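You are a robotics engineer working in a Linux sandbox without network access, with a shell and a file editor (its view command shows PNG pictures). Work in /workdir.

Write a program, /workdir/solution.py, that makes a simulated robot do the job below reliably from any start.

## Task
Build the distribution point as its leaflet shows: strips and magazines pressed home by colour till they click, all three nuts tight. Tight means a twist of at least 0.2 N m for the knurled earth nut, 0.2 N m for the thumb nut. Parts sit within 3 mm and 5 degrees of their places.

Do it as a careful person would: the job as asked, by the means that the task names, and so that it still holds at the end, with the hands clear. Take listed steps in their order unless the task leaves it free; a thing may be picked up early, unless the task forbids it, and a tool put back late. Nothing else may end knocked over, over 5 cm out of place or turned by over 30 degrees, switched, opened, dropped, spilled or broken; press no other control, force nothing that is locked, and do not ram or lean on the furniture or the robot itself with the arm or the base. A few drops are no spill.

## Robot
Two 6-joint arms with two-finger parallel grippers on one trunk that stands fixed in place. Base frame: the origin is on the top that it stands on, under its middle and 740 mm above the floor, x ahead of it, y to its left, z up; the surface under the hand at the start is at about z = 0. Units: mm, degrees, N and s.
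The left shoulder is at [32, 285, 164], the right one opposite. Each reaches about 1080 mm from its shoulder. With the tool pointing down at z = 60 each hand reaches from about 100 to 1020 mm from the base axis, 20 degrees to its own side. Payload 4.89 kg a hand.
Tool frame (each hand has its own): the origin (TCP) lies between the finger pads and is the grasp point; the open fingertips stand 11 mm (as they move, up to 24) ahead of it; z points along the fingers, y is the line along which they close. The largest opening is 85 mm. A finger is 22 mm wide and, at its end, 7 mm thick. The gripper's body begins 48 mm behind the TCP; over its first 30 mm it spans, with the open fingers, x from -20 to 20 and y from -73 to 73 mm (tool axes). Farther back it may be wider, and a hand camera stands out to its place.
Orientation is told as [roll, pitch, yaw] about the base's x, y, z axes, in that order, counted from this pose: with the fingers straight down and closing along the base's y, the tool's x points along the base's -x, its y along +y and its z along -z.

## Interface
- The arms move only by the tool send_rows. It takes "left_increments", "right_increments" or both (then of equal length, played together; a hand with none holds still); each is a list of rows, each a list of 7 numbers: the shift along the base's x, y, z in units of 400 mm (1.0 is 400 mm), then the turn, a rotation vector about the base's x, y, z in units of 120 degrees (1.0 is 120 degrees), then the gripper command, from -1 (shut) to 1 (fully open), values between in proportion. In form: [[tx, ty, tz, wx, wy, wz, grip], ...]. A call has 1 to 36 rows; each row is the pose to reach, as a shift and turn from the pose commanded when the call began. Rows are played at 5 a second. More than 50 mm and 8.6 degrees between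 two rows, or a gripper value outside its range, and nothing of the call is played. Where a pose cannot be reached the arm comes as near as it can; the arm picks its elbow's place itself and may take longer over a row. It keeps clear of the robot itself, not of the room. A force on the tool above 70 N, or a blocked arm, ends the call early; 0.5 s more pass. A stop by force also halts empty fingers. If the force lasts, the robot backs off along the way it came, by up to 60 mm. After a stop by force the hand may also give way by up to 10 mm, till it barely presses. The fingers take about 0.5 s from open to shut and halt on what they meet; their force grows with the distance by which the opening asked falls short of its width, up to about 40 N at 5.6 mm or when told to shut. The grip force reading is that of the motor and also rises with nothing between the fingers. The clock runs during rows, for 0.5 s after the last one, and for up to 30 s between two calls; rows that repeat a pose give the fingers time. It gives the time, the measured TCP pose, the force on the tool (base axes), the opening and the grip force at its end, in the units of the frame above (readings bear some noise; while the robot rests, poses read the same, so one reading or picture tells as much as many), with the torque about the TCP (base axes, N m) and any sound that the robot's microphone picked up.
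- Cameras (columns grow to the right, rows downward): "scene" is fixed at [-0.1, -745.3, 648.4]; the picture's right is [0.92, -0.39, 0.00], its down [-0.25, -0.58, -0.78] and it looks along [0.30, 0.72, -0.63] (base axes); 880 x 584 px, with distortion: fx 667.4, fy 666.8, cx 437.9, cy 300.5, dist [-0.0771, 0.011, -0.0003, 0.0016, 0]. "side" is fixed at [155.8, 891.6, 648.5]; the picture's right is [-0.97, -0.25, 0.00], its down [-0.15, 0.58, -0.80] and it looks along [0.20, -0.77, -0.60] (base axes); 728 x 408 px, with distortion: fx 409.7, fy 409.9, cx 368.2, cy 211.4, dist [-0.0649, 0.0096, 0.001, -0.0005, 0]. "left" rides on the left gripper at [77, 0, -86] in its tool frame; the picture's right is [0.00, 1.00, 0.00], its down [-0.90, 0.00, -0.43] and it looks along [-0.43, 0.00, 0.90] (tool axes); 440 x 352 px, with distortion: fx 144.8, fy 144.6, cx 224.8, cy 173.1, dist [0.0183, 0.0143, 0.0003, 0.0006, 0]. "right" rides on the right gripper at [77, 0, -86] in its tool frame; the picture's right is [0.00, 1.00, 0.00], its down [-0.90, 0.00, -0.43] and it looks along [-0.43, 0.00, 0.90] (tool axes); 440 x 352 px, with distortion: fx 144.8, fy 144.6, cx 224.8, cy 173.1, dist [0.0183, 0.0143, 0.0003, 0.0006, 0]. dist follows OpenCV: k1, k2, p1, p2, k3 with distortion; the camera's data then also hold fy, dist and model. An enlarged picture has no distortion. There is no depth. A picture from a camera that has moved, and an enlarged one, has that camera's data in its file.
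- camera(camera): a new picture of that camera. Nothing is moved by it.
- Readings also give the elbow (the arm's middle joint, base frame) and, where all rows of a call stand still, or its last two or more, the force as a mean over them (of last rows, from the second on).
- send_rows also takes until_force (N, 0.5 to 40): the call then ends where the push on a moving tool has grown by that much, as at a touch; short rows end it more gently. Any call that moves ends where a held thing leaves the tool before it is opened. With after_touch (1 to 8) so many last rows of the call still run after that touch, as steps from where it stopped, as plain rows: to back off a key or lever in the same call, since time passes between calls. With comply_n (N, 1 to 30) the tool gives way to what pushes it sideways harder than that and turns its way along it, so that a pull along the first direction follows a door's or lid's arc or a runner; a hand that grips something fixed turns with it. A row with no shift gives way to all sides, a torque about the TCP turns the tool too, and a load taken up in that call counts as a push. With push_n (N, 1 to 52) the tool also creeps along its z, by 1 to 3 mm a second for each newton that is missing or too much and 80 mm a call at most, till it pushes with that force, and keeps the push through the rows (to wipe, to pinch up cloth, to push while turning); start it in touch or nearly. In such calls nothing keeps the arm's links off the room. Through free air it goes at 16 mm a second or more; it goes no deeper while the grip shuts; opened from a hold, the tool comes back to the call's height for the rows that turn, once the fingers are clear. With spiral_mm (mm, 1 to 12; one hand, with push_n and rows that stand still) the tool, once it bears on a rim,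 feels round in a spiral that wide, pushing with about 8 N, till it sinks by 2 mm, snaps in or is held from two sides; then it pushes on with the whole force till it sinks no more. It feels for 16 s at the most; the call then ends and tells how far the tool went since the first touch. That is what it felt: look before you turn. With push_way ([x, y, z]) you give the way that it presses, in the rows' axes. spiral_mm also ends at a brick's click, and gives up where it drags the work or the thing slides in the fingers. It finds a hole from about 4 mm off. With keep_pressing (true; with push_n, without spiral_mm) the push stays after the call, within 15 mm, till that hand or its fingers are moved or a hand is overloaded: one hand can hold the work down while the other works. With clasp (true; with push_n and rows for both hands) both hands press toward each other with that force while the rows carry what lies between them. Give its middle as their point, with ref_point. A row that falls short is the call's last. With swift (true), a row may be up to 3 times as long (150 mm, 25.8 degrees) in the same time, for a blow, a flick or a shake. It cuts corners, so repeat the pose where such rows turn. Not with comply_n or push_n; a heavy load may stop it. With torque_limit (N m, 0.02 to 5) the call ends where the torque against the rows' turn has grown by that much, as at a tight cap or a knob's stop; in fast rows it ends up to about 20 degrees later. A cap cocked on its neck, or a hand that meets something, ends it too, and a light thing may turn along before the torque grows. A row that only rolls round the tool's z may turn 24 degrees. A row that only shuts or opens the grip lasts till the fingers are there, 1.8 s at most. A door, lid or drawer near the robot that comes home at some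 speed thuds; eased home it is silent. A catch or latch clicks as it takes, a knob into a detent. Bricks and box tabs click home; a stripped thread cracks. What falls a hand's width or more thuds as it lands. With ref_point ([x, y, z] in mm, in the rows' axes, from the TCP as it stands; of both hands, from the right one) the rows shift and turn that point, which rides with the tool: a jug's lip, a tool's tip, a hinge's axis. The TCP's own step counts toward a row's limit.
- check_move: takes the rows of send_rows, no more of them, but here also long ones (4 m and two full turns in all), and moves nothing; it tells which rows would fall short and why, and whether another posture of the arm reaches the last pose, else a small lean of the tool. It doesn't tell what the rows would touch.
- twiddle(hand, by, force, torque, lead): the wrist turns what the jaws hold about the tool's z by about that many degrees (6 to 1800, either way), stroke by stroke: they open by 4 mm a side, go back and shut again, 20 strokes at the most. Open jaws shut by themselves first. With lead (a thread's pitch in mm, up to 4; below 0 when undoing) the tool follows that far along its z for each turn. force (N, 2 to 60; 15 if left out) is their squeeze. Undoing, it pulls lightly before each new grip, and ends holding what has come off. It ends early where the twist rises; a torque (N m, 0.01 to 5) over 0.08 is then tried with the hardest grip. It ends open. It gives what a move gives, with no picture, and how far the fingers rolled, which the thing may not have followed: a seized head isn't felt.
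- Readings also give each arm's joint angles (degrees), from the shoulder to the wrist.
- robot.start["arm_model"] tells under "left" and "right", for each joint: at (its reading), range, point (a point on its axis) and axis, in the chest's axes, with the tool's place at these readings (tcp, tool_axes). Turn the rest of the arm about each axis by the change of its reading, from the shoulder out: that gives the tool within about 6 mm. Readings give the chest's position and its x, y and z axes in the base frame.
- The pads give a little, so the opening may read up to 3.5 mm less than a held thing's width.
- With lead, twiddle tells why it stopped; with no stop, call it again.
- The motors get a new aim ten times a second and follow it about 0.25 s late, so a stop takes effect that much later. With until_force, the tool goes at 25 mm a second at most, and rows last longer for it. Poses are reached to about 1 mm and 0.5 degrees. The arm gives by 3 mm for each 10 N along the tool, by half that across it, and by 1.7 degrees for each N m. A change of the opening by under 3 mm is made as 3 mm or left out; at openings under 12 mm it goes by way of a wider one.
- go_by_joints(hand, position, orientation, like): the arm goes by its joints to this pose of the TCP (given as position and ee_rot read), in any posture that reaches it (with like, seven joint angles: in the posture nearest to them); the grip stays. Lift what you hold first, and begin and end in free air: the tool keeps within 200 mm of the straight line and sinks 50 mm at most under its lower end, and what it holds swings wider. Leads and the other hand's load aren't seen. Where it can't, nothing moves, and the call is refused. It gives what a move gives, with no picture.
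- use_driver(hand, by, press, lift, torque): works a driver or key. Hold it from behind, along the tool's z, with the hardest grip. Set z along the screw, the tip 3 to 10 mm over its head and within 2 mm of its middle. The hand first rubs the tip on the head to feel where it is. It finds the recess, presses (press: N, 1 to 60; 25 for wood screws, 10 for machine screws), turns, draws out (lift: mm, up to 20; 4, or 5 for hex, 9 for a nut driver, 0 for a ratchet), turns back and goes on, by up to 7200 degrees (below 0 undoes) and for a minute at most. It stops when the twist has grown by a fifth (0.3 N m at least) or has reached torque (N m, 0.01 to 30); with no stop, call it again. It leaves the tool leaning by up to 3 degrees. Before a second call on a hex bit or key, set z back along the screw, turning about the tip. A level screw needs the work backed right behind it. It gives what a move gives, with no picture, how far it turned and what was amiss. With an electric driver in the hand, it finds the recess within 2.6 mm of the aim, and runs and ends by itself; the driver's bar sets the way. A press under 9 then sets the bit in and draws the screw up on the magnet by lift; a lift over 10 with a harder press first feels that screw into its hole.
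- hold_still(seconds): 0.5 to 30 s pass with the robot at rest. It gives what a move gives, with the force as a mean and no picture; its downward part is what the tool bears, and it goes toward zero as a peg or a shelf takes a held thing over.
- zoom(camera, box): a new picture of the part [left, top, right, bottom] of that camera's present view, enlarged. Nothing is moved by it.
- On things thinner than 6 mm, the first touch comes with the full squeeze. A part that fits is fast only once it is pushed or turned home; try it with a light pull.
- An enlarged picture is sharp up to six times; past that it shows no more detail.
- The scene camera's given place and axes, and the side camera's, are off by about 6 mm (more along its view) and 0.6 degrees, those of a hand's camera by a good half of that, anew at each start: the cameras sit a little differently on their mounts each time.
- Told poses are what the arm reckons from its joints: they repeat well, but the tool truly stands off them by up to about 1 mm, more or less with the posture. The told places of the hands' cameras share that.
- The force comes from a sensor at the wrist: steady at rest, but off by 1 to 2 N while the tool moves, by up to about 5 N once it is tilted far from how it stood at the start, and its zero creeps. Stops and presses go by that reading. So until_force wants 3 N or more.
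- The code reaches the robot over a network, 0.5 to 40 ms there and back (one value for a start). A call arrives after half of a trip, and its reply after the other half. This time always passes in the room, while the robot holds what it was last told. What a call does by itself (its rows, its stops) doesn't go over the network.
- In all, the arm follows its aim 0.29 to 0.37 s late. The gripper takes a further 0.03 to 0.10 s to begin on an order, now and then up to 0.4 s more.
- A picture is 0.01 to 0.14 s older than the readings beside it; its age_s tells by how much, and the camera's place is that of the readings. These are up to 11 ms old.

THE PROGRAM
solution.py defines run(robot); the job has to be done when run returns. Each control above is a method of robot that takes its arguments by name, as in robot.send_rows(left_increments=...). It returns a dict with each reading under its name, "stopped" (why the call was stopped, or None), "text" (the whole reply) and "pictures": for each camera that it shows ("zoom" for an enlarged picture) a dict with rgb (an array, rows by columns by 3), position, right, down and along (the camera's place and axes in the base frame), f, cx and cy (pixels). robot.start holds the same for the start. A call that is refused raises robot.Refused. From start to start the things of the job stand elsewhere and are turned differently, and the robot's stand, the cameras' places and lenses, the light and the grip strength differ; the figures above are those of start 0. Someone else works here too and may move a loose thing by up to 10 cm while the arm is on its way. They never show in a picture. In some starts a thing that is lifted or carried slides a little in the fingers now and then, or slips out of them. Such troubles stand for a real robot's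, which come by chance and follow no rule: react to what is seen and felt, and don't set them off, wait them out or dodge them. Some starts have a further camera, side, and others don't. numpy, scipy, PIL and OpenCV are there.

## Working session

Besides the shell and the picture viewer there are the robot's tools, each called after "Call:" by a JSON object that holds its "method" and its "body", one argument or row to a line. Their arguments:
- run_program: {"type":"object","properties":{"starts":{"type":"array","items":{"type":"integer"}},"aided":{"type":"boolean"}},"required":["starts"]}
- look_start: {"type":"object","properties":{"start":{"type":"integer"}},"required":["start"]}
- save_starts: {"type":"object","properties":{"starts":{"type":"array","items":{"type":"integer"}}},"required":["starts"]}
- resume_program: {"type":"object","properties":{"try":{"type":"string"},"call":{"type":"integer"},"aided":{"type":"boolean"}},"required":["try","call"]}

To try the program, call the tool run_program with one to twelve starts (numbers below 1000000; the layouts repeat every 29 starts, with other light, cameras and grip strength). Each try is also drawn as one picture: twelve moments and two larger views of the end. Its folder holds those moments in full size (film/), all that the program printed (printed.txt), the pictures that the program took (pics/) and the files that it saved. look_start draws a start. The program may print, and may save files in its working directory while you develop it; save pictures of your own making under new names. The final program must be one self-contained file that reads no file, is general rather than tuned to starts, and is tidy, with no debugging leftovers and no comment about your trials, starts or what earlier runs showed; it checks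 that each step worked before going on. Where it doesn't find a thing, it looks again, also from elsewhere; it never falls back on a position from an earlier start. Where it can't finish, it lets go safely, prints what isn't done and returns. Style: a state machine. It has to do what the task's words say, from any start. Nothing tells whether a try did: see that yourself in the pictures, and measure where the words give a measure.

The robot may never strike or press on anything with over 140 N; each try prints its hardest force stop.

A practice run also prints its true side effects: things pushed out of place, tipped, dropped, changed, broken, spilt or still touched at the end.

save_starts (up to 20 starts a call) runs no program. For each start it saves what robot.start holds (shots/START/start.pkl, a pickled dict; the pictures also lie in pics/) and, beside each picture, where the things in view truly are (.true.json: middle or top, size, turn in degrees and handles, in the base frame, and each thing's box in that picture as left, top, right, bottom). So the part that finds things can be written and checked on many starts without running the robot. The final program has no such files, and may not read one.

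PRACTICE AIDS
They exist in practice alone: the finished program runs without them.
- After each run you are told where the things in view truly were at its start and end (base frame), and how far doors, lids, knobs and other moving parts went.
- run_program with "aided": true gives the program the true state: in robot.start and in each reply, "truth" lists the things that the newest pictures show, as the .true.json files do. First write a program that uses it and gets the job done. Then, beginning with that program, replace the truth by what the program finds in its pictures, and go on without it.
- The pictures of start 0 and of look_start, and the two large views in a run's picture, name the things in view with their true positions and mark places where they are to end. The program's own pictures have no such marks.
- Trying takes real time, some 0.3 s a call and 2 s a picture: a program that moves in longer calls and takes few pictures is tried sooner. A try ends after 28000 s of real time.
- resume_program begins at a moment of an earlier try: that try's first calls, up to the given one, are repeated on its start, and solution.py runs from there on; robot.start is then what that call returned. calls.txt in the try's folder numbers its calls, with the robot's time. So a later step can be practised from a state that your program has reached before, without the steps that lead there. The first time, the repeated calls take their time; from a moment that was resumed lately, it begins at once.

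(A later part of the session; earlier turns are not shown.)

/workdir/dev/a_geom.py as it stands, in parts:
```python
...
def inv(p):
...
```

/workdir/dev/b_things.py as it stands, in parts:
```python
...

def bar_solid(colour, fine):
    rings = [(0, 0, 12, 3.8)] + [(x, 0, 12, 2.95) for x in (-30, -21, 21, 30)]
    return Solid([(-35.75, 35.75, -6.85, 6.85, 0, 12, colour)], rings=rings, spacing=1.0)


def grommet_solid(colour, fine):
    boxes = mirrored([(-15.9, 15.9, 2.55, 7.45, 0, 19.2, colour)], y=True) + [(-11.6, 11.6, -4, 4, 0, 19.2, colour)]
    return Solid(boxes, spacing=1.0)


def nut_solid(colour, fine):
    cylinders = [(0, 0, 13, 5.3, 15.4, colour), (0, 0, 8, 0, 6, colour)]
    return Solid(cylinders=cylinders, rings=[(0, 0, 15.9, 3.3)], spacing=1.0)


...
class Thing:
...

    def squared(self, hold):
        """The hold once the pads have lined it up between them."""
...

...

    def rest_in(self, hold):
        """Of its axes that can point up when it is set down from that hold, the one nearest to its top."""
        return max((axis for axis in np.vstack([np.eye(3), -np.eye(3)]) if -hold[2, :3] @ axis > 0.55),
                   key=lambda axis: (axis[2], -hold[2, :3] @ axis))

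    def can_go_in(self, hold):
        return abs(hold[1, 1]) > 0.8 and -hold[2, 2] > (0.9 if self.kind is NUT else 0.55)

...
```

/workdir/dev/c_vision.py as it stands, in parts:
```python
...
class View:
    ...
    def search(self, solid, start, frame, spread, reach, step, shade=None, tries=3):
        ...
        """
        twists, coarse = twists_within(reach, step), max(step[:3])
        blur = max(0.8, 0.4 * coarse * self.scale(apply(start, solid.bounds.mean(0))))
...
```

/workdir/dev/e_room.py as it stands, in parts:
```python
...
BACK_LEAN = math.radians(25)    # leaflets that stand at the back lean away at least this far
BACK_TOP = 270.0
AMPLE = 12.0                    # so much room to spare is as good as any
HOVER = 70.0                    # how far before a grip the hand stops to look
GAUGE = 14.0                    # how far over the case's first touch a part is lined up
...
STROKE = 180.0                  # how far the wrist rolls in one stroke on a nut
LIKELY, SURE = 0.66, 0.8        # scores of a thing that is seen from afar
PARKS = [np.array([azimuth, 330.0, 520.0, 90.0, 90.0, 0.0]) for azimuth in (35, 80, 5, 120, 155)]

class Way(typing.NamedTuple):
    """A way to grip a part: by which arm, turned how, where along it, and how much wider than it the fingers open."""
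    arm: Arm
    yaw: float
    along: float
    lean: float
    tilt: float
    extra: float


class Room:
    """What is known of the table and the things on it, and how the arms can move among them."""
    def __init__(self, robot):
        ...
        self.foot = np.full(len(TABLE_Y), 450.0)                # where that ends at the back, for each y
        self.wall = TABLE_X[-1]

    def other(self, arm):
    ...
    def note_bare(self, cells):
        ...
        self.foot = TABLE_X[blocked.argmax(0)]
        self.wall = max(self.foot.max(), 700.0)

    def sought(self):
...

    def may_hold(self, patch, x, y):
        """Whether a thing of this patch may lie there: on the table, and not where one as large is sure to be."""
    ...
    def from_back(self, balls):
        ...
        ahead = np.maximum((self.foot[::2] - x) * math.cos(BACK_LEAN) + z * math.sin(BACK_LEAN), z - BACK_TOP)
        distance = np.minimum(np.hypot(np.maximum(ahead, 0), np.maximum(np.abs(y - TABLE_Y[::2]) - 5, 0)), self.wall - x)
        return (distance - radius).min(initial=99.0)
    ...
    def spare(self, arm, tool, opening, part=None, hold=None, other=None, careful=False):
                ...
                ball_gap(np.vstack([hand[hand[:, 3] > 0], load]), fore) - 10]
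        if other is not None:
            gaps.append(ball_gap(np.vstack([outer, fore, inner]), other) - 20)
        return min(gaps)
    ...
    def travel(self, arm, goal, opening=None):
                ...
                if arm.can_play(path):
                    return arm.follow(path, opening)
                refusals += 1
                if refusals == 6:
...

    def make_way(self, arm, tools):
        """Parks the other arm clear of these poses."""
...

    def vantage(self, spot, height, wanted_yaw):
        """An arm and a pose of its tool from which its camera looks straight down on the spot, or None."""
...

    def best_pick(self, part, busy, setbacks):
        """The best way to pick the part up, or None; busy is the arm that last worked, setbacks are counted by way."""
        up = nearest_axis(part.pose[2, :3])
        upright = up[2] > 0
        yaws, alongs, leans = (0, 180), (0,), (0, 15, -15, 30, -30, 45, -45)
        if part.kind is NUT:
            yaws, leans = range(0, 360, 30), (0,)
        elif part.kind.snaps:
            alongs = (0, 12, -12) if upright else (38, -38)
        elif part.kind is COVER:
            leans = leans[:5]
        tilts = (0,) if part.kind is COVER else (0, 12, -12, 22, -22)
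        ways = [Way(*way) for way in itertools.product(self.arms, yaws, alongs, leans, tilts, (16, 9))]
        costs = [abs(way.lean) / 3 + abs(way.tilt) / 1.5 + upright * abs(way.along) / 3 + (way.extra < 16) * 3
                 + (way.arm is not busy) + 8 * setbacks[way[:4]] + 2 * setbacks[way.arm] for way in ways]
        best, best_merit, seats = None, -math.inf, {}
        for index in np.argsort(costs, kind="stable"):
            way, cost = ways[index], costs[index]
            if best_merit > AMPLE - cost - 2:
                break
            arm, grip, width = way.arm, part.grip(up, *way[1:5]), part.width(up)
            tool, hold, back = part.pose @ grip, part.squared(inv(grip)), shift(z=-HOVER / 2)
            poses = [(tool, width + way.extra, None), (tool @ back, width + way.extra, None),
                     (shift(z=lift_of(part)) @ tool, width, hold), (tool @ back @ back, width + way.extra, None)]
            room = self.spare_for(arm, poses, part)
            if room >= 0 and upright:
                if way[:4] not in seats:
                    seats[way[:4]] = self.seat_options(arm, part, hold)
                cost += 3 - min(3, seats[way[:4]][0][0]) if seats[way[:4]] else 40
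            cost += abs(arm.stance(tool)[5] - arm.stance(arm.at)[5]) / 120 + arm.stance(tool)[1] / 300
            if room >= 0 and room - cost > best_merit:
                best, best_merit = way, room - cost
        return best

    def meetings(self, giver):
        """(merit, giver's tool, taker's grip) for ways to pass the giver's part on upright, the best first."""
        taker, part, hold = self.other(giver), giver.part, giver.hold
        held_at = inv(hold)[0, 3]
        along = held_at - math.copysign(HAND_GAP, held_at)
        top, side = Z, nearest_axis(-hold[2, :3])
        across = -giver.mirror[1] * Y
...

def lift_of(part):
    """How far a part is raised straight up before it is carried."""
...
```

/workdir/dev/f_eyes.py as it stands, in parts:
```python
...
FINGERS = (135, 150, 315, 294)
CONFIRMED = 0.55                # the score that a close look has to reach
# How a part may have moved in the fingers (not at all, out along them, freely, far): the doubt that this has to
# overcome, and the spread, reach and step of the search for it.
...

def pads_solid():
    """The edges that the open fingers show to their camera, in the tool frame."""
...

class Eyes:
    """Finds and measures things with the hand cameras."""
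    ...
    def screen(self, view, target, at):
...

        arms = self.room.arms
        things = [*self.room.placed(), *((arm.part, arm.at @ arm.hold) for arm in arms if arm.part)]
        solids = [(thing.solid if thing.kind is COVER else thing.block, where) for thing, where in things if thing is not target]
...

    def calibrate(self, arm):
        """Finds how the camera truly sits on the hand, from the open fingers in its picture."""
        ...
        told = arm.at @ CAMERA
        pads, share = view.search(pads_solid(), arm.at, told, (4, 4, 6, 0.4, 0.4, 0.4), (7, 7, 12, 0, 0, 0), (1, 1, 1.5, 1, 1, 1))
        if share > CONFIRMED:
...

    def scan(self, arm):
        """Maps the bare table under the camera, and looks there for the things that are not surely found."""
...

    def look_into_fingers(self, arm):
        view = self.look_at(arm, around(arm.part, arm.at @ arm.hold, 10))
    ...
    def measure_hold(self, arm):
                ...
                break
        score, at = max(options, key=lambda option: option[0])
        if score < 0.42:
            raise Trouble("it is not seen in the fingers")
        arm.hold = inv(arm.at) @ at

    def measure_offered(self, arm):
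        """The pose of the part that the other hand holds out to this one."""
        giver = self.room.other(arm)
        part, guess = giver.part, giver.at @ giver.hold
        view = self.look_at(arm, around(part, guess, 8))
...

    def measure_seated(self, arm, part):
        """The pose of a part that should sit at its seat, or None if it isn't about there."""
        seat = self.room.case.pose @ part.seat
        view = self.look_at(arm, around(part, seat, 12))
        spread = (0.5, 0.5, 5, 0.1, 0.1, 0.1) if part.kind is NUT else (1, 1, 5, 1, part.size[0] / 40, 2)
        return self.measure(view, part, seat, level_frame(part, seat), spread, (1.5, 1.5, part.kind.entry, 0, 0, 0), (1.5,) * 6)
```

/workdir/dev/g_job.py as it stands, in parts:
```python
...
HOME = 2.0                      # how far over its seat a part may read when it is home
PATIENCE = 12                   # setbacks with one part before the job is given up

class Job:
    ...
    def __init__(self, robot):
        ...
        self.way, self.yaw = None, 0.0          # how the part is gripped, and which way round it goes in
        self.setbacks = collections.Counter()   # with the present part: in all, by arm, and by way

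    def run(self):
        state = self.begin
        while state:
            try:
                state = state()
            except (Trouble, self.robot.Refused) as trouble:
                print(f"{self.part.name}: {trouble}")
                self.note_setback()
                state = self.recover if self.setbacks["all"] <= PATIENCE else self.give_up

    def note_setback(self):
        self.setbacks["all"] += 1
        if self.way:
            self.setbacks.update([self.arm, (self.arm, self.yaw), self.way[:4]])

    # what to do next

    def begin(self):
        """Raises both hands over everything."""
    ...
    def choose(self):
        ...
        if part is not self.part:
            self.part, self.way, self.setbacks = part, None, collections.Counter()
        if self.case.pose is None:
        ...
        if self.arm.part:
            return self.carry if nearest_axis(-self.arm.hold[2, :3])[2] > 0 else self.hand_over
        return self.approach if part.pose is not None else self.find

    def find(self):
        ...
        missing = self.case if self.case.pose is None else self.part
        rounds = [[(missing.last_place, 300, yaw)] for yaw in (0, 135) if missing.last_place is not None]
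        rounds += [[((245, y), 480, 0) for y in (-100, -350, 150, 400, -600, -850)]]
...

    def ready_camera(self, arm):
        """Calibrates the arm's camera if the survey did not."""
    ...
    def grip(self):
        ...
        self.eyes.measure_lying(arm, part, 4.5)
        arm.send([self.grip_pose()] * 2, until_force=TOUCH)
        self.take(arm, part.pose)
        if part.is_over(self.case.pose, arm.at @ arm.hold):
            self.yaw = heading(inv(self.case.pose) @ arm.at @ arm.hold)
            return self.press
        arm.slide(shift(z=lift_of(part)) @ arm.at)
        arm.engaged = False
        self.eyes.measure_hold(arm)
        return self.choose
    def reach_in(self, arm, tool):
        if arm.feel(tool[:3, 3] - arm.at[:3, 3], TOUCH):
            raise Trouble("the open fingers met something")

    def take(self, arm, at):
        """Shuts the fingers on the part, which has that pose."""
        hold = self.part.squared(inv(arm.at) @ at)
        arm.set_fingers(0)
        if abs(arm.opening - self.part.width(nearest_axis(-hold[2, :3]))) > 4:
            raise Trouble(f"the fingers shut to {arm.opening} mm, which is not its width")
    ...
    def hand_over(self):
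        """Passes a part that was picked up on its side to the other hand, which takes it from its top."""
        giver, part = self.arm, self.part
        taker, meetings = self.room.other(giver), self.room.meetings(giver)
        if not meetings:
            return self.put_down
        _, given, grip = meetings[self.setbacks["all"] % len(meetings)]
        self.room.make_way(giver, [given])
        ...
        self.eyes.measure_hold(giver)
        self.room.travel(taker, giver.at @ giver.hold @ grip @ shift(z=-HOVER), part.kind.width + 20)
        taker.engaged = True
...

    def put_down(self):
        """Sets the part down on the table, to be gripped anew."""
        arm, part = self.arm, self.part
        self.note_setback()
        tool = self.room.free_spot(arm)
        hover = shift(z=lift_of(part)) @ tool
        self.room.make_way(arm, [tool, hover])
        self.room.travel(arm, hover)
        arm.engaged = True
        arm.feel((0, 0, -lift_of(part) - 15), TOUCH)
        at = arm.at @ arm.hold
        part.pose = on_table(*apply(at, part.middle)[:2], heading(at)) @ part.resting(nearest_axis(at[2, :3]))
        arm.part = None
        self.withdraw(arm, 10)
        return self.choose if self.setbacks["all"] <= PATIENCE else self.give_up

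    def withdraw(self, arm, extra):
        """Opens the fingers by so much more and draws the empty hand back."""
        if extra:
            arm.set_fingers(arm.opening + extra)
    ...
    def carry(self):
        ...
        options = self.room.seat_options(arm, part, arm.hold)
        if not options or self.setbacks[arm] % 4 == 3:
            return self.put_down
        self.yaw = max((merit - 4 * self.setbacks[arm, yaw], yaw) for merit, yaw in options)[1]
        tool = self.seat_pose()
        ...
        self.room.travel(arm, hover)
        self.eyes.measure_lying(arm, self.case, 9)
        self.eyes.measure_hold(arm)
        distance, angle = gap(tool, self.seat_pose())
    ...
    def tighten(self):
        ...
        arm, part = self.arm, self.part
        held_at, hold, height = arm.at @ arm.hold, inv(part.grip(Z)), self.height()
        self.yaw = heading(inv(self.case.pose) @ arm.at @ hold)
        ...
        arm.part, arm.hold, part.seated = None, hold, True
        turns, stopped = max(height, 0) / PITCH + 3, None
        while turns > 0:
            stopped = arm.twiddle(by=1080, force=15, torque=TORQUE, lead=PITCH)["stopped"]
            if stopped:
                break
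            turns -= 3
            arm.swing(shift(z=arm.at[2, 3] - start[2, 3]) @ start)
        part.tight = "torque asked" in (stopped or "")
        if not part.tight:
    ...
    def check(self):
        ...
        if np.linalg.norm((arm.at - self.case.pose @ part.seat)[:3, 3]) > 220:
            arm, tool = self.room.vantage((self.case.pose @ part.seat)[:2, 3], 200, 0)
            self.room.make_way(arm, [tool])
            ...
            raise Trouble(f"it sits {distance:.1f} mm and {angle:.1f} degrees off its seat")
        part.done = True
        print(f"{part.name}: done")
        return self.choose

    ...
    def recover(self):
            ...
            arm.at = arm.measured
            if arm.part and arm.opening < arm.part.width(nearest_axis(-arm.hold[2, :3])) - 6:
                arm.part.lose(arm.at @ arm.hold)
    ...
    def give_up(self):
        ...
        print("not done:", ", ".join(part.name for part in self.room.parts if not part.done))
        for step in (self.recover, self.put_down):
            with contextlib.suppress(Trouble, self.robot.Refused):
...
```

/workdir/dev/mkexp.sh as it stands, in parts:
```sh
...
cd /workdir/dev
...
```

View /workdir/pics/m.png

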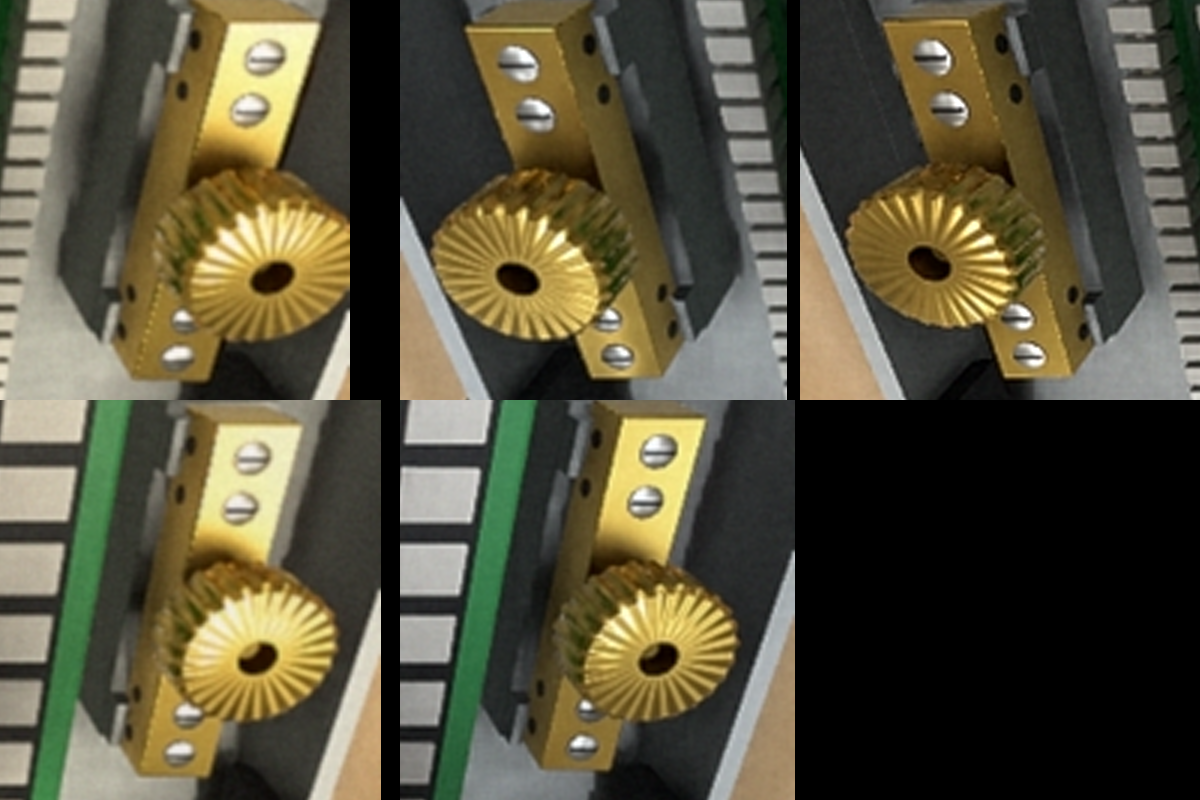

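```bash
cd /workdir/dev; cat > ed.py <<'E'
def sub(f,a,b,n=1):
    s=open(f).read(); assert s.count(a)>=1,(f,a); assert n!=1 or s.count(a)==1,(f,a,s.count(a)); open(f,'w').write(s.replace(a,b))
def between(f,a,b,new):
    s=open(f).read(); i=s.index(a); j=s.index(b,i+1) if b else len(s); open(f,'w').write(s[:i]+new+s[j:])
E
python3 - <<'E'
from ed import *
f='b_things.py'
between(f,'def bar_solid','def grommet_solid','''def bar_solid(colour, fine):
    screws = (-30, -21, 21, 30)
    boxes = [(-35.75, 35.75, -6.85, 6.85, 0, 12, colour)] + [(x - 1.5, x + 1.5, -6.9, 6.9, 4.5, 7.5, "black~") for x in screws]
    return Solid(boxes, [(x, 0, 2.95, 11, 12.1, "white") for x in screws], [(0, 0, z, 3.8) for z in (-0.2, 12)], spacing=1.0)


''')
sub(f,'rings=[(0, 0, 15.9, 3.3)]','rings=[(0, 0, z, 3.3) for z in (-0.3, 15.9)]')
between(f,'    def rest_in','    def can_go_in','''    def rest_in(self, hold):
        """Of its axes that can point up when it is set down from that hold, the one nearest to its top."""
        axes = np.vstack([self.kind.rests, np.negative(self.kind.rests)])
        return max(axes, key=lambda axis: min(-hold[2, :3] @ axis, 0.55) + 0.01 * axis[2])

''')
sub(f,'''    def squared(self''','''    def lies_flat(self):
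        distance, angle = gap(self.pose, self.settled(self.pose))
        return distance < 4 and angle < 5

    def squared(self''')

f='e_room.py'
sub(f,'BACK_TOP = 270.0\n','BACK_TOP = 270.0\nWALL = 668.0                    # the arms stay before this x, behind which a wall may stand\n')
between(f,'class Way','class Room','''class Way(typing.NamedTuple):
    """A way to pick a part up: by which arm, with which of its grips, and how far the fingers open for it."""
    arm: Arm
    number: int
    grip: np.ndarray
    opening: float


''')
sub(f,'        self.wall = TABLE_X[-1]\n','        self.bumps = []                                         # (arm, tool) where a move was blocked\n')
sub(f,'        self.wall = max(self.foot.max(), 700.0)\n','')
sub(f,'self.wall - x','WALL - x')
sub(f,'''        if other is not None:
            gaps.append''','''        gaps += [max(np.subtract(gap(tool, bump), (45, 20))) for bumped, bump in self.bumps if bumped is arm]
        if other is not None:
            gaps.append''')
sub(f,'''                    return arm.follow(path, opening)
''','''                    return self.follow(arm, path, opening)
''')
sub(f,'''    def make_way(self''','''    def follow(self, arm, path, opening):
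        """Plays a route; where something blocks it, the arm goes back a little and keeps away from there."""
        try:
            arm.follow(path, opening)
        except Trouble as trouble:
            if "blocked" in str(trouble) or "force" in str(trouble):
                reached = int(np.argmin([np.dot(gap(arm.at, tool), (1, 6)) for tool in path]))
                self.bumps.append((arm, path[min(reached + 1, len(path) - 1)]))
                arm.slide(path[max(reached - 2, 0)])
            raise

    def make_way(self''')
between(f,'    def best_pick','def lift_of','''    def best_pick(self, part, busy, setbacks):
        """The best way to pick the part up, or None; busy is the arm that last worked, setbacks are counted by way."""
        options = []
        for arm, (number, (cost, grip)), extra in itertools.product(self.arms, enumerate(part.grips()), (16, 9)):
            cost += 3 * (extra < 16) + (arm is not busy) + 8 * setbacks[arm, number] + 2 * setbacks[arm]
            options.append((cost, Way(arm, number, grip, min(part.width(inv(grip)) + extra, FULL_OPENING))))
        best, best_merit, seats = None, -math.inf, {}
        for cost, way in sorted(options, key=lambda option: option[0]):
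            if best_merit > AMPLE - cost - 2:
                break
            arm, tool, hold, back = way.arm, part.pose @ way.grip, part.squared(inv(way.grip)), shift(z=-HOVER / 2)
            poses = [(tool, way.opening, None), (tool @ back, way.opening, None),
                     (shift(z=lift_of(part)) @ tool, part.width(hold), hold), (tool @ back @ back, way.opening, None)]
            room = self.spare_for(arm, poses, part)
            if room < 0:
                continue
            if part.pose[2, 2] > 0.7:
                if way[:2] not in seats:
                    seats[way[:2]] = self.seat_options(arm, part, hold)
                cost += 3 - min(3, seats[way[:2]][0][0]) if seats[way[:2]] else 40
            sight = chain((tool @ CAMERA)[:3, 3], apply(part.pose, part.middle), 0, 20)
            cost += 6 * (self.from_things(sight, part) < 0)
            cost += abs(arm.stance(tool)[5] - arm.stance(arm.at)[5]) / 120 + arm.stance(tool)[1] / 300
            if room - cost > best_merit:
                best, best_merit = way, room - cost
        return best

    def meetings(self, giver):
        """(merit, giver's tool, taker's grip) for ways to pass the giver's part on a quarter turn nearer to upright."""
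        taker, part, hold = self.other(giver), giver.part, giver.hold
        held_at = inv(hold)[0, 3]
        along = held_at - math.copysign(HAND_GAP, held_at)
        side = nearest_axis(-hold[2, :3] * (0, 1, 1))
        across = -giver.mirror[1] * Y
        options = []
        for top, yaw, tilt, swing, x, y, z in itertools.product([(0, 1, 0), (0, -1, 0)] if side[2] else [(0, 0, 1)], (0, 180),
                                                                (45, 30, 60), (0, 25, -25), (330, 260), (0, -120, 120), (250, 330)):
            cost = abs(tilt - 45) / 10 + abs(swing) / 15 + (x != 330) + abs(y) / 100 + (z != 250)
            options.append((cost, top, yaw, tilt, swing, x, y, z))
        found = []
        for cost, top, yaw, tilt, swing, x, y, z in sorted(options):
            sine, cosine = math.sin(math.radians(tilt)), math.cos(math.radians(tilt))
            new_side, new_top = Z * cosine - across * sine, Z * sine + across * cosine
            turned = np.c_[new_side, new_top, np.cross(new_side, new_top)] @ np.array([side, top, np.cross(side, top)])
            at = on_table(x, y, swing) @ pose(turned, z * Z)
            given, grip = at @ inv(hold), part.grip(top, yaw, along)
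            taken, back = at @ grip, shift(z=-HOVER)
            giving, taking = part.width(hold) + 18, part.width(inv(grip)) + 20
            apart = ball_gap(giver.body(given, giving), taker.body(taken, taking))
            room = min(self.spare(giver, given, giving, part, hold), self.spare(giver, given @ back, giving), 4 * apart,
                       self.spare(taker, taken, taking, part, inv(grip)), self.spare(taker, taken @ back, taking))
            if room >= 0:
                cost += abs(taker.stance(taken)[5]) / 120 + 5 * (top[2] and not self.seat_options(taker, part, inv(grip)))
                found.append((room - cost, given, grip))
            if len(found) == 6:
                break
        return sorted(found, key=lambda option: -option[0])

    def free_spot(self, arm, tries):
        """A pose of the tool in which it sets its part down with room round it; each further try gives another."""
        part, hold = arm.part, arm.hold
        taken = np.bitwise_or.reduce([self.footprint(thing, at, 10) for thing, at in self.placed()])
        free = self.bare & ~taken & (self.cells[..., 0] > 120) & (self.cells[..., 0] < self.foot - 30)
        spots = self.cells[::6, ::6][free[::6, ::6] > 0]
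        wanted = (330, (0, -150, 150)[tries % 3], 0)
        for x, y, _ in sorted(spots, key=lambda spot: np.linalg.norm(spot - wanted)):
            for yaw in np.roll((0, 180, 90, 270), tries):
                at = on_table(x, y, yaw) @ part.resting(part.rest_in(hold))
                if free[self.footprint(part, at, 20) > 0].all():
                    tool, opening = at @ inv(hold), min(part.width(hold) + 12, FULL_OPENING)
                    poses = [(tool, opening, hold), (tool @ shift(z=-HOVER), opening, None), (shift(z=lift_of(part)) @ tool, opening, hold)]
                    if self.spare_for(arm, poses, part) > 3:
                        return tool
        raise Trouble("no free spot was found for it")


''')

f='f_eyes.py'
between(f,'# How a part may have moved','def pads_solid','''# How a part may have moved in the fingers (not at all, out along them, freely): the doubt that this has to
# overcome, and the spread, reach and step of the search for it.
SLIDES = [(0.0, (0.5, 0.3, 0.15, 0.15, 0.3, 0.3), (0,) * 6, (0.6,) * 6),
          (0.04, (0.5, 0.3, 8, 0.2, 0.7, 0.3), (0, 0, 18, 0, 0, 0), (1,) * 6),
          (0.09, (8, 0.8, 8, 0.5, 8, 0.5), (15, 0, 15, 0, 12, 0), (1.5, 1, 1.5, 1, 3, 1))]


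''')
between(f,'        arms = self.room.arms\n        things','    def calibrate','''        arms, case = self.room.arms, self.room.case
        things = [*self.room.placed(), *((arm.part, arm.at @ arm.hold) for arm in arms if arm.part)]
        solids = [(thing.solid if thing.kind is COVER and target is case else thing.block, where) for thing, where in things
                  if thing is not target and not (thing.done and target is case)]
        solids += [(hand_solid(round(arm.opening)), arm.at) for arm in arms if np.linalg.norm(arm.at[:3, 3] - view.eye) < 300]
        (low, high), margin = extent(target.solid, at), 20 * view.scale(at[:3, 3])
        view.screens = [(solid, where) for solid, where in solids
                        if (extent(solid, where)[0] < high + margin).all() and (extent(solid, where)[1] > low - margin).all()]

''')
between(f,'    def scan','    def look_into_fingers','''    def scan(self, arm, missing):
        """Maps the bare table under the camera, and looks there for the things that are not surely found."""
        room = self.room
        view = self.look(arm, OVERVIEW)
        view.blank_out(moved(hand_balls(round(arm.opening)), arm.at) + (0, 0, 0, 5))
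        wood, covered = view.plan("wood", room.cells)
        room.note_bare(cv2.morphologyEx(((wood > 0.5) & covered).astype(np.uint8), cv2.MORPH_OPEN, np.ones((2, 2))))
        for patch, shade in sorted({(thing.kind.patch, thing.colour) for thing in room.sought()}, reverse=True):
            for _, x, y, yaw in view.notice(shade, patch, 5):
                wanted = any((thing.kind.patch, thing.colour) == (patch, shade) for thing in room.sought())
                if wanted and room.may_hold(patch, x, y):
                    self.identify(arm, shade, patch, on_table(x, y, yaw))
        if missing.last_place is not None and missing.kind is not CASE:
            for _, x, y, yaw in view.notice(missing.colour, missing.kind.patch, 8):
                if missing.score < SURE and math.dist((x, y), missing.last_place) < STRAY:
                    self.rummage(arm, missing, on_table(x, y, yaw) @ shift(z=missing.kind.patch[2]))

    def look_at_patch(self, arm, patch, frame, margin):
        box = lattice((-1, 1), (-1, 1), (0, 1)).reshape(-1, 3) * (patch[0] / 2 + margin, patch[1] / 2 + margin, 2 * patch[2])
        return self.look_at(arm, apply(frame, box))

    def identify(self, arm, shade, patch, frame):
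        """Takes a closer look at a patch on the table, and notes the thing of its shade that matches it best."""
        reach = 20 if patch == CASE.patch else 10
        view = self.look_at_patch(arm, patch, frame, reach)
        view.screens = [(hand_solid(round(arm.opening)), arm.at)]
        things = sorted((thing for thing in self.room.things if thing.colour == shade), key=lambda thing: thing.last_place is not None)
        sightings = []
        for thing in {thing.kind: thing for thing in things}.values():
            trials, kind = [], thing.kind
            for up in kind.rests if kind.snaps or thing.last_place is not None else kind.rests[:1]:
                swing = (0, 1) if kind is NUT and up[2] else (20, 10) if kind in (NUT, GROMMET) else (6, 3)
                for yaw in range(0, 360, 90 if kind is CASE else 45 if up[0] else 360):
                    trials.append((0.02 * (up[2] <= 0 and not kind.snaps), frame @ turn(Z, yaw) @ thing.resting(up), frame,
                                   (30, 30, 0.3, 0.1, 0.1, 30), (reach, reach, 0, 0, 0, swing[0]), (2.5, 2.5, 2.5, 1, 1, swing[1])))
            sightings.append((*best_match(view, thing, thing.sketch, trials), thing))
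        score, at, thing = max(sightings, key=lambda sighting: sighting[0])
        if score > LIKELY:
            self.room.note_sighting(thing, at, score)

    def rummage(self, arm, part, frame):
        """Takes a closer look at a patch, for a part that may have fallen on or against other things."""
        view = self.look_at_patch(arm, part.kind.patch, frame, 15)
        back = unit(view.eye - frame[:3, 3])
        level = pose(at=back * (50 - frame[2, 3]) / back[2]) @ frame
        across = unit(np.cross(back, frame[:3, 0]))
        facing = pose(np.c_[np.cross(across, back), across, back], level[:3, 3])
        self.screen(view, part, level @ pose(at=-part.middle))
        small = part.kind in (NUT, GROMMET)
        reach = (7.5 if small else 15, 7.5, 44, 0, 0 if part.kind is NUT else 24, 0 if small else 6)
        trials = [(0.04, level @ turn(Z, yaw) @ turn(X, roll) @ pose(at=-part.middle), facing, (30, 30, 30, 15, 15, 15),
                   reach, (2.5, 2.5, 11, 1, 12, 6))
                  for yaw in range(0, 180, 30 if small else 180) for roll in range(0, 180 if part.kind is GROMMET else 360, 30)]
        score, at = best_match(view, part, part.sketch, trials)
        if score > max(LIKELY - 0.04, part.score) and apply(at, part.hull[:, :3])[:, 2].min() > -10:
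            part.pose, part.score = at, score

    # measuring

    def measure(self, view, thing, guess, frame, spread, reach, step):
        """The thing's pose near the guess, or None if the view doesn't show it there."""
        self.screen(view, thing, guess)
        at, score = view.search(thing.solid, guess, frame, spread, reach, step, thing.halo)
        return at if score > CONFIRMED else None

    def measure_lying(self, arm, thing, reach, faces=False):
        """Measures a thing where it should lie, on any of its faces if so asked; it is lost if it isn't there."""
        view = self.look_at(arm, around(thing, thing.pose, reach))
        self.screen(view, thing, thing.pose)
        if view.likeness(thing.solid, thing.pose, thing.halo)[1] < 0.3:
            return
        frame, flat = level_frame(thing, thing.pose), thing.lies_flat()
        swing = 0 if thing.kind is NUT and abs(thing.pose[2, 2]) > 0.9 else min(12.0, math.degrees(reach / thing.size[0]))
        spread = (10, 10, min(0.5, thing.size[0] / 200), 0.2, 0.2, max(swing, 0.01)) if flat else (10, 10, 6, 5, 5, 5)
        search = frame, spread, (reach, reach, 0 if flat else reach / 2, 0, 0, swing), (1.5, 1.5, 3, 1, 1, max(swing / 3, 0.1))
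        guesses = [thing.pose @ pose(at=thing.middle) @ turn(X, roll) @ pose(at=-thing.middle)
                   for roll in range(0, 360, 360 if not faces else 180 if thing.kind is NUT else 90)]
        trials = [(0.04 * (k > 0), thing.settled(guess) if flat else guess, *search) for k, guess in enumerate(guesses)]
        score, at = best_match(view, thing, thing.solid, trials, 3, 0.3)
        if score < CONFIRMED:
            thing.lose(thing.pose)
            raise Trouble(f"the {thing.name} is not where it was")
        thing.pose, thing.score = at, 1.0

''')
sub(f,'''class Eyes:''','''def best_match(view, thing, solid, trials, tries=1, in_view=0.8):
    """The best (score, pose) of the searches that are given as (doubt, guess, frame, spread, reach, step).

    It counts against a pose if less than that share of the thing is in view, and for it if it explains more edges.
    """
    matches = []
    for doubt, *search in trials:
        at, score = view.search(solid, *search, thing.halo, tries)
        score -= doubt + 0.3 * max(0.0, in_view - view.likeness(solid, at, thing.halo)[1])
        matches.append((score + 0.12 * math.log(1 + len(view.outline(solid, at, 0)[0])), score, at))
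    return max(matches, key=lambda match: match[0])[1:]


class Eyes:''')
sub(f,'CONFIRMED = 0.55 ','STRAY = 250.0                   # how far a part may be from where it was lost\nCONFIRMED = 0.55 ')
between(f,'        score, at = max(options','    def measure_offered','''        score, at = max(options, key=lambda option: option[0])
        if score < 0.42:
            at = self.measure(view, arm.part, guess, arm.at @ shift(z=12), (12, 0.8, 12, 0.5, 20, 0.5), (16, 0, 20, 0, 60, 0), (2, 2, 2, 1, 4, 1))
            if at is None:
                raise Trouble("it is not seen in the fingers")
            arm.looks = view.trace(arm.part.solid, at)
        arm.hold = inv(arm.at) @ at

''')
between(f,'    def measure_seated',None,'''    def measure_seated(self, arm, part):
        """The pose of a part that should sit at its seat, or None; any other has to fit the picture clearly better."""
        seat = self.room.case.pose @ part.seat
        view, frame, half = self.look_at(arm, around(part, seat, 12)), level_frame(part, seat), part.kind.entry / 2
        self.screen(view, part, seat)
        loose = (0.5, 0.5, 5, 0.1, 0.1, 0.1) if part.kind is NUT else (1, 1, 5, 1, part.size[0] / 40, 2)
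        trials = [(0.0, seat, frame, (0.5, 0.5, 0.3, 0.2, 0.2, 0.2), (0,) * 6, (1,) * 6),
                  (0.06, shift(z=half + 1.5) @ seat, frame, loose, (1.5, 1.5, half, 0, 0, 0), (1.5,) * 6)]
        score, at = best_match(view, part, part.solid, trials, 3, 0.3)
        return at if score > CONFIRMED - 0.06 else None
''')
sub('c_vision.py','twists_within(reach, step), max(step[:3])','twists_within(reach, step), max(step[:2])')
sub(f,'(7, 7, 12, 0, 0, 0), (1, 1, 1.5, 1, 1, 1))','(7, 7, 12, 0, 0, 0), (1.5, 1, 1.5, 1, 1, 1))')

f='g_job.py'
sub(f,"PATIENCE = 12                   # setbacks with one part before the job is given up","PATIENCE = 150                  # states that one part may take before the job is given up")
between(f,'        self.setbacks = collections','    # what to do next','''        self.setbacks = collections.Counter()   # with the present part: in all, by arm, and by way
        self.states = 0                         # that it has taken

    def run(self):
        state = self.begin
        while state:
            self.states += 1
            try:
                state = state() if self.states < PATIENCE else self.give_up()
            except (Trouble, self.robot.Refused) as trouble:
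                print(f"{self.part.name}: {trouble}")
                self.note_setback()
                state = self.recover

    def note_setback(self):
        self.setbacks["all"] += 1
        if self.way:
            self.setbacks.update([self.arm, self.way[:2], (self.arm, "yaw", self.yaw)])

''')
sub(f,'self.part, self.way, self.setbacks = part, None, collections.Counter()','self.part, self.way, self.setbacks, self.states = part, None, collections.Counter(), 0')
sub(f,'''            return self.carry if nearest_axis(-self.arm.hold[2, :3])[2] > 0 else self.hand_over
''','''            return self.carry if part.can_go_in(self.arm.hold) else self.hand_over if part.kind.snaps else self.put_down
''')
between(f,'        rounds = [[(missing.last_place','    def ready_camera','''        rounds = [[((245, y), 480, 0) for y in (-100, -350, 150, 400, -600, -850)]]
        rounds += [[((x, y), 330, yaw)] for y in (-100, -350, 150, -600, 400, -850) for x, yaw in ((120, 90), (420, -90))]
        if missing.last_place is not None:
            self.room.doubt_round(missing.last_place)
            yaws = 135 * (self.setbacks["all"] - 1 + np.arange(3))
            rounds[:0] = [[(missing.last_place, height, yaw)] for height, yaw in zip((300, 240, 240), yaws)]
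        for stations in rounds:
            for spot, height, yaw in stations:
                if self.room.sought() and self.visit(spot, height, yaw):
                    self.eyes.scan(self.viewer, missing)
            if missing.pose is not None:
                return self.choose
        print(f"the {missing.name} was not found")
        return self.give_up

    def visit(self, spot, height, yaw):
        """Takes a camera over the spot; gives its arm, or None if neither gets there."""
        for arm, tool in self.room.vantages(spot, height, yaw)[:3]:
            with contextlib.suppress(Trouble):
                self.room.make_way(arm, [tool])
                self.room.travel(arm, tool, None if arm.part else FULL_OPENING)
                if not arm.calibrated:
                    self.eyes.calibrate(arm)
                return arm
        return None

    # picking up

    def grip_pose(self):
        return self.part.pose @ self.way.grip

    def approach(self):
        """Takes a hand over the part and measures it from there."""
        part = self.part
        self.way = self.room.best_pick(part, self.arm, self.setbacks)
        if self.way is None:
            part.lose(part.pose)
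            raise Trouble("no way to grip it was found")
        arm = self.arm = self.way.arm
        tool = self.grip_pose()
        hover = tool @ shift(z=-HOVER)
        self.room.make_way(arm, [tool, hover])
        self.ready_camera(arm)
        self.room.travel(arm, hover, self.way.opening)
        self.eyes.measure_lying(arm, part, 12, faces=part.last_place is not None and part.kind in (BAR, NUT))
        distance, angle = gap(tool, self.grip_pose())
        return self.grip if distance < 7 and angle < 10 else self.approach

''')
sub(f,'''                if self.room.sought() and self.visit(spot, height, yaw):
                    self.eyes.scan(self.viewer, missing)
''','''                arm = self.room.sought() and self.visit(spot, height, yaw)
                if arm:
                    self.eyes.scan(arm, missing)
''')
sub(f,'''        arm.send([self.grip_pose()] * 2, until_force=TOUCH)
        self.take(arm, part.pose)
''','''        arm.send([self.grip_pose()] * 2, until_force=TOUCH)
        flat = part.lies_flat()
        self.take(arm, part.pose)
''')
sub(f,'''        arm.slide(shift(z=lift_of(part)) @ arm.at)
        arm.engaged = False
''','''        if not flat and arm.feel((0, 0, 30), 3 * TOUCH):
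            raise Trouble("it is caught under something")
        arm.slide(shift(z=lift_of(part)) @ arm.at)
        arm.engaged = False
''')
sub(f,'''            raise Trouble("the open fingers met something")
''','''            raise Trouble("the open fingers met something")
        if gap(arm.at, tool)[0] > 3:
            raise Trouble("the hand did not get to it")
''')
sub(f,'self.part.width(nearest_axis(-hold[2, :3]))','self.part.width(hold)')
sub(f,'''"""Passes a part that was picked up on its side to the other hand, which takes it from its top."""''','''"""Passes a long part that is not held by its top to the other hand, which takes it a quarter turn nearer to that."""''')
sub(f,'''        if not meetings:
            return self.put_down''','''        if not meetings:
            self.note_setback()
            return self.put_down''')
sub(f,'part.kind.width + 20)','part.width(inv(grip)) + 20)')
between(f,'    def put_down','    def withdraw','''    def put_down(self):
        """Takes the part over a free spot of the table, as nearly upright as its hold allows, to be gripped anew."""
        arm = self.arm
        tool = self.room.free_spot(arm, self.setbacks["all"])
        hover = shift(z=lift_of(self.part)) @ tool
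        self.room.make_way(arm, [tool, hover])
        self.room.travel(arm, hover)
        return self.let_go

    def let_go(self):
        """Lowers the part till it touches, and opens the fingers."""
        arm, part = self.arm, self.part
        arm.engaged = True
        arm.feel((0, 0, -apply(arm.at @ arm.hold, part.hull[:, :3])[:, 2].min() - 12), TOUCH)
        arm.part, part.pose = None, part.settled(arm.at @ arm.hold)
        self.withdraw(arm, 10)
        return self.choose

''')
sub(f,'''        if not options or self.setbacks[arm] % 4 == 3:
            return''','''        if not options or self.setbacks[arm] % 4 == 3:
            self.note_setback()
            return''')
sub(f,'self.setbacks[arm, yaw], yaw)','self.setbacks[arm, "yaw", yaw], yaw)')
between(f,'        turns, stopped = max','        part.tight =','''        stopped = arm.twiddle(by=1080, force=15, torque=TORQUE, lead=PITCH)["stopped"]
        while not stopped and self.height() > -5:
            arm.swing(shift(z=arm.at[2, 3] - start[2, 3]) @ start)
            stopped = arm.twiddle(by=1080, force=15, torque=TORQUE, lead=PITCH)["stopped"]
''')
sub(f,'held_at, hold, height = arm.at @ arm.hold, inv(part.grip(Z)), self.height()','held_at, hold = arm.at @ arm.hold, inv(part.grip(Z))')
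between(f,'''            arm, tool = self.room.vantage(''','''        self.eyes.measure_lying(arm, self.case, 9)
        seat, at''','''            arm = self.visit((self.case.pose @ part.seat)[:2, 3], 200, 0) or arm
''')
sub(f,'''        part.done = True
''','''        part.done = True
        self.case.take_in(part)
''')
sub(f,'arm.part.width(nearest_axis(-arm.hold[2, :3])) - 6','arm.part.width(arm.hold) - 6')
sub(f,'''        for step in (self.recover, self.put_down):
''','''        self.states = 0
        for step in (self.recover, self.put_down, self.let_go):
''')

f='e_room.py'
between(f,'    def vantage','    # grips','''    def vantages(self, spot, height, wanted_yaw):
        """(arm, tool) for the poses from which a camera looks straight down on the spot, the best first."""
        options = []
        for arm, yaw in itertools.product(self.arms, range(0, 360, 45)):
            tool = on_table(*spot, yaw) @ shift(CAMERA[0, 3], 0, height) @ TOOL_DOWN
            room = self.spare(arm, tool, FULL_OPENING, arm.part, arm.hold)
            if room >= 0:
                sight = chain((*spot, 0), (*spot, height), 0, 12)
                room = min(room, self.best_park(arm, [tool])[1], ball_gap(sight, arm.links(arm.stance(tool))[0]) / 4 + 2)
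                cost = abs(wrap(yaw - wanted_yaw)) / 30 + arm.stance(tool)[1] / 150 + 6 * bool(arm.part)
                options.append((room - cost, arm, tool))
        return [option[1:] for option in sorted(options, key=lambda option: -option[0])]

''')
sub(f,'''    def may_hold(self''','''    def doubt_round(self, place):
        """The loose parts round a place where one was lost may have been moved by it."""
        for part in self.parts:
            if part.pose is not None and math.dist(part.pose[:2, 3], place) < STRAY:
                part.score = min(part.score, LIKELY)

    def may_hold(self''')
sub('f_eyes.py','STRAY = 250.0                   # how far a part may be from where it was lost\n','')
sub(f,'LIKELY, SURE =','STRAY = 250.0                   # how far a part may be from where it was lost\nLIKELY, SURE =')
E
python3 - <<'E'
from ed import *
f='q1.py'
between(f,"          for again in range(3):","    except Trouble","""          if len(sys.argv[1])>1 and p.kind is not COVER: p.pose=on_table(*apply(p.pose,p.middle)[:2],heading(p.pose))@p.resting(p.kind.rests[-1 if sys.argv[1]=='10' else 1])
          for again in range(5):
            w=R.best_pick(p,busy,collections.Counter())
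            if not w: log.append(f'{p.name} NOPICK {p.pose[:2,3].round()}'); p.pose=None; break
            a=w.arm; g=w.grip; T=p.pose@g; busy=a
            R.make_way(a,[T,T@shift(z=-HOVER)]); R.travel(a,T@shift(z=-HOVER),w.opening)
            a.part,a.hold=p,p.squared(inv(g)); a.opening=p.width(a.hold); p.pose=None; a.at=shift(z=lift_of(p))@T
            lean=math.degrees(math.acos(min(1,-T[2,2]))); note=a.side[0]+(f'L{lean:.0f}' if lean>1 else '')+('n' if w.opening-a.opening<12 else '')
            while p.kind.snaps and not p.can_go_in(a.hold):
                Mt=R.meetings(a)
                if not Mt: note+=' NOMEET'; break
                m,given,g=Mt[0]; b=R.other(a); R.make_way(a,[given]); R.travel(a,given); T=given@a.hold@g
                R.travel(b,T@shift(z=-HOVER),40); b.at=T; b.part,b.hold,b.opening=p,inv(g),p.width(inv(g)); a.part=a.hold=None; a.opening=48; a.at=given@shift(z=-HOVER)
                a=busy=b; note+=f'>{m:.0f}'
            S=R.seat_options(a,p,a.hold) if p.can_go_in(a.hold) else []
            if S:
                T=R.case.pose@p.seat@turn(Z,S[0][1])@inv(a.hold); H=R.hover_over(a,T,p,a.hold)[0]
                R.make_way(a,[T,H]); R.travel(a,H); p.seated=True; a.part=a.hold=None; log.append(note+f'/{S[0][0]:.0f}'); break
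            T=R.free_spot(a,again); H=shift(z=lift_of(p))@T; R.make_way(a,[T,H]); R.travel(a,H); p.pose=p.settled(T@a.hold); a.part=a.hold=None; log.append(note+'v')
""")
E
python3 build.py; (python3 q1.py 0 $(seq 0 14) > /tmp/qa.txt 2>&1 & python3 q1.py 0 $(seq 15 28) > /tmp/qb.txt 2>&1; wait); cat /tmp/qa.txt /tmp/qb.txt
```

```text
0 cpu 10 s 143 r/10 r/12 r/11 r/10 r>12/11 l/12 l/12 l>12/1 l/2 r/1 r/11 r/11 r/12
1 cpu 9 s 122 r/11 r/12 r/11 r/12 l>12/11 r/12 r/12 r>12/1 l/2 r/2 r/11 r/12 r/12
2 cpu 6 s 131 r/11 r/11 r/12 r/12 r/12 r>12/11 l/12 r/2 l>12/1 l/1 l/11 l/12 l/11
3 cpu 9 s 170 l/11 l/11 l/11 l/12 l/12 l>12/11 r>12/11 l>11/1 r>11/1 l/1 l/12 l/11 l/10
4 cpu 9 s 152 l/11 l/11 l/11 r/12 r>12/11 l>12/11 r/12 r>12/1 r/2 l/1 l/11 l/12 l/12
5 cpu 8 s 141 r/10 r/10 r/11 r/12 r>12/11 l/12 l/12 l>11/1 l/2 r/1 r/12 r/12 r/12
6 cpu 7 s 112 rL12/11 r/12 r/12 r/12 r/12 r/12 l/12 l/1 rL15>12/1 l/1 l/11 l/11 l/12
7 cpu 11 s 190 l/11 l/12 l/11 l/12 l>12/11 r>11/11 l>11/11 l>12/1 l/2 l/2 r/11 r/11 r/12
8 cpu 9 s 142 r/11 r/11 r/11 r/12 r/11 r>12/11 l/11 l/2 l>12/2 r>12/1 r/12 r/12 r/12
9 cpu 7 s 137 r/11 r/12 r/11 r/11 r/12 r>12/11 l/12 r/2 l>12/1 l/1 l/12 l/12 l/10
10 cpu 8 s 124 r/10 r/11 r/12 r/12 r/11 r/11 r/12 l>12/1 r/1 r/1 l/12 l/12 l/12
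11 cpu 8 s 188 r/11 r/12 l/11 r/11 l/12 r>12/11 l>12/11 rL15>12/1 l>11/1 rL30/2 r/11 r/12 r/12
12 cpu 9 s 149 l/11 l/11 l/11 r/11 r>12/11 ln/12 l/12 l/1 r>12/1 l>12/1 r/12 r/11 r/12
13 cpu 7 s 166 r/11 r/11 r/11 r/11 r>12/11 l/12 l>12/11 r>12/1 l/1 l>12/1 l/12 l/11 l/11
14 cpu 8 s 174 r/10 r/11 l/12 r/12 l>11/12 r/12 l/11 r>11/2 rL15/1 l/2 l/11 l/10 l/12
15 cpu 12 s 153 r/11 r/12 lL22/11 lL12n/12 l>11/11 r>12/11 l/12 r/2 r/2 r>12/1 l/11 l/11 l/12
16 cpu 10 s 192 rL30/-1 rv l/11 rL45/4 rL45/5 r>12/11 rL15/11 r>12/11 r/1 r/1 r>12/1 lL15/12 r/11 r/12
17 cpu 9 s 153 r/11 r/11 r/12 r/11 r/11 r>11/12 l>11/12 r/1 r>12/2 l>12/2 r/12 r/11 r/12
18 cpu 8 s 151 l/11 l/11 l/12 l/11 lL15/12 r>12/11 l/12 l/1 rL15/2 rL30>12/1 l/11 r/12 r/12
19 cpu 10 s 176 rL22n/3 r/4 rL30/3 r/5 r/10 l/12 l>11/11 r/2 r>11/1 rL15>12/1 l/12 l/11 r/12
20 cpu 20 s 213 rL30/1 lL12/11 rv rv lL49n/1 l/12 rL15/1 rL30>12/12 r/12 rL15/2 r/2 r>12/2 l/11 l/12 r/10
21 cpu 9 s 161 l/10 l/11 l/11 l/11 l/12 l>12/11 r>12/11 r/1 r/1 l>11/1 r/12 l/10 l/12
22 cpu 8 s 123 l/10 l/12 r/11 r/12 r>12/11 l/12 l/12 ln/1 l/1 rL15>12/1 l/11 l/12 l/12
23 cpu 8 s 138 r/11 r/12 r/11 r/12 r/12 r/12 r/12 r>12/1 l>11/1 l/1 l/11 l/12 l/12
24 cpu 7 s 136 r/11 r/12 r/12 r/12 r/12 r/12 r>12/11 l/1 l>12/1 r/2 l/11 l/11 l/12
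25 cpu 8 s 131 r/11 r/12 rL30/12 r/11 r>12/11 l/12 l>12/11 r/2 l/1 l/1 r/11 r/11 r/11
26 cpu 9 s 122 rL19/11 r/11 r/12 r/12 r>12/12 l/11 l/11 l>12/2 r/1 l/2 l/11 l/12 l/12
27 cpu 7 s 157 l/11 l/12 l/12 r/11 r/12 r/12 r>12/11 l/1 l>11/1 l/1 l/12 l/10 l/12
28 cpu 7 s 160 r/11 r/11 r/12 r/11 r/11 r/11 l>12/12 r/1 lL15>12/2 l>11/2 r/11 r/11 r/12
```

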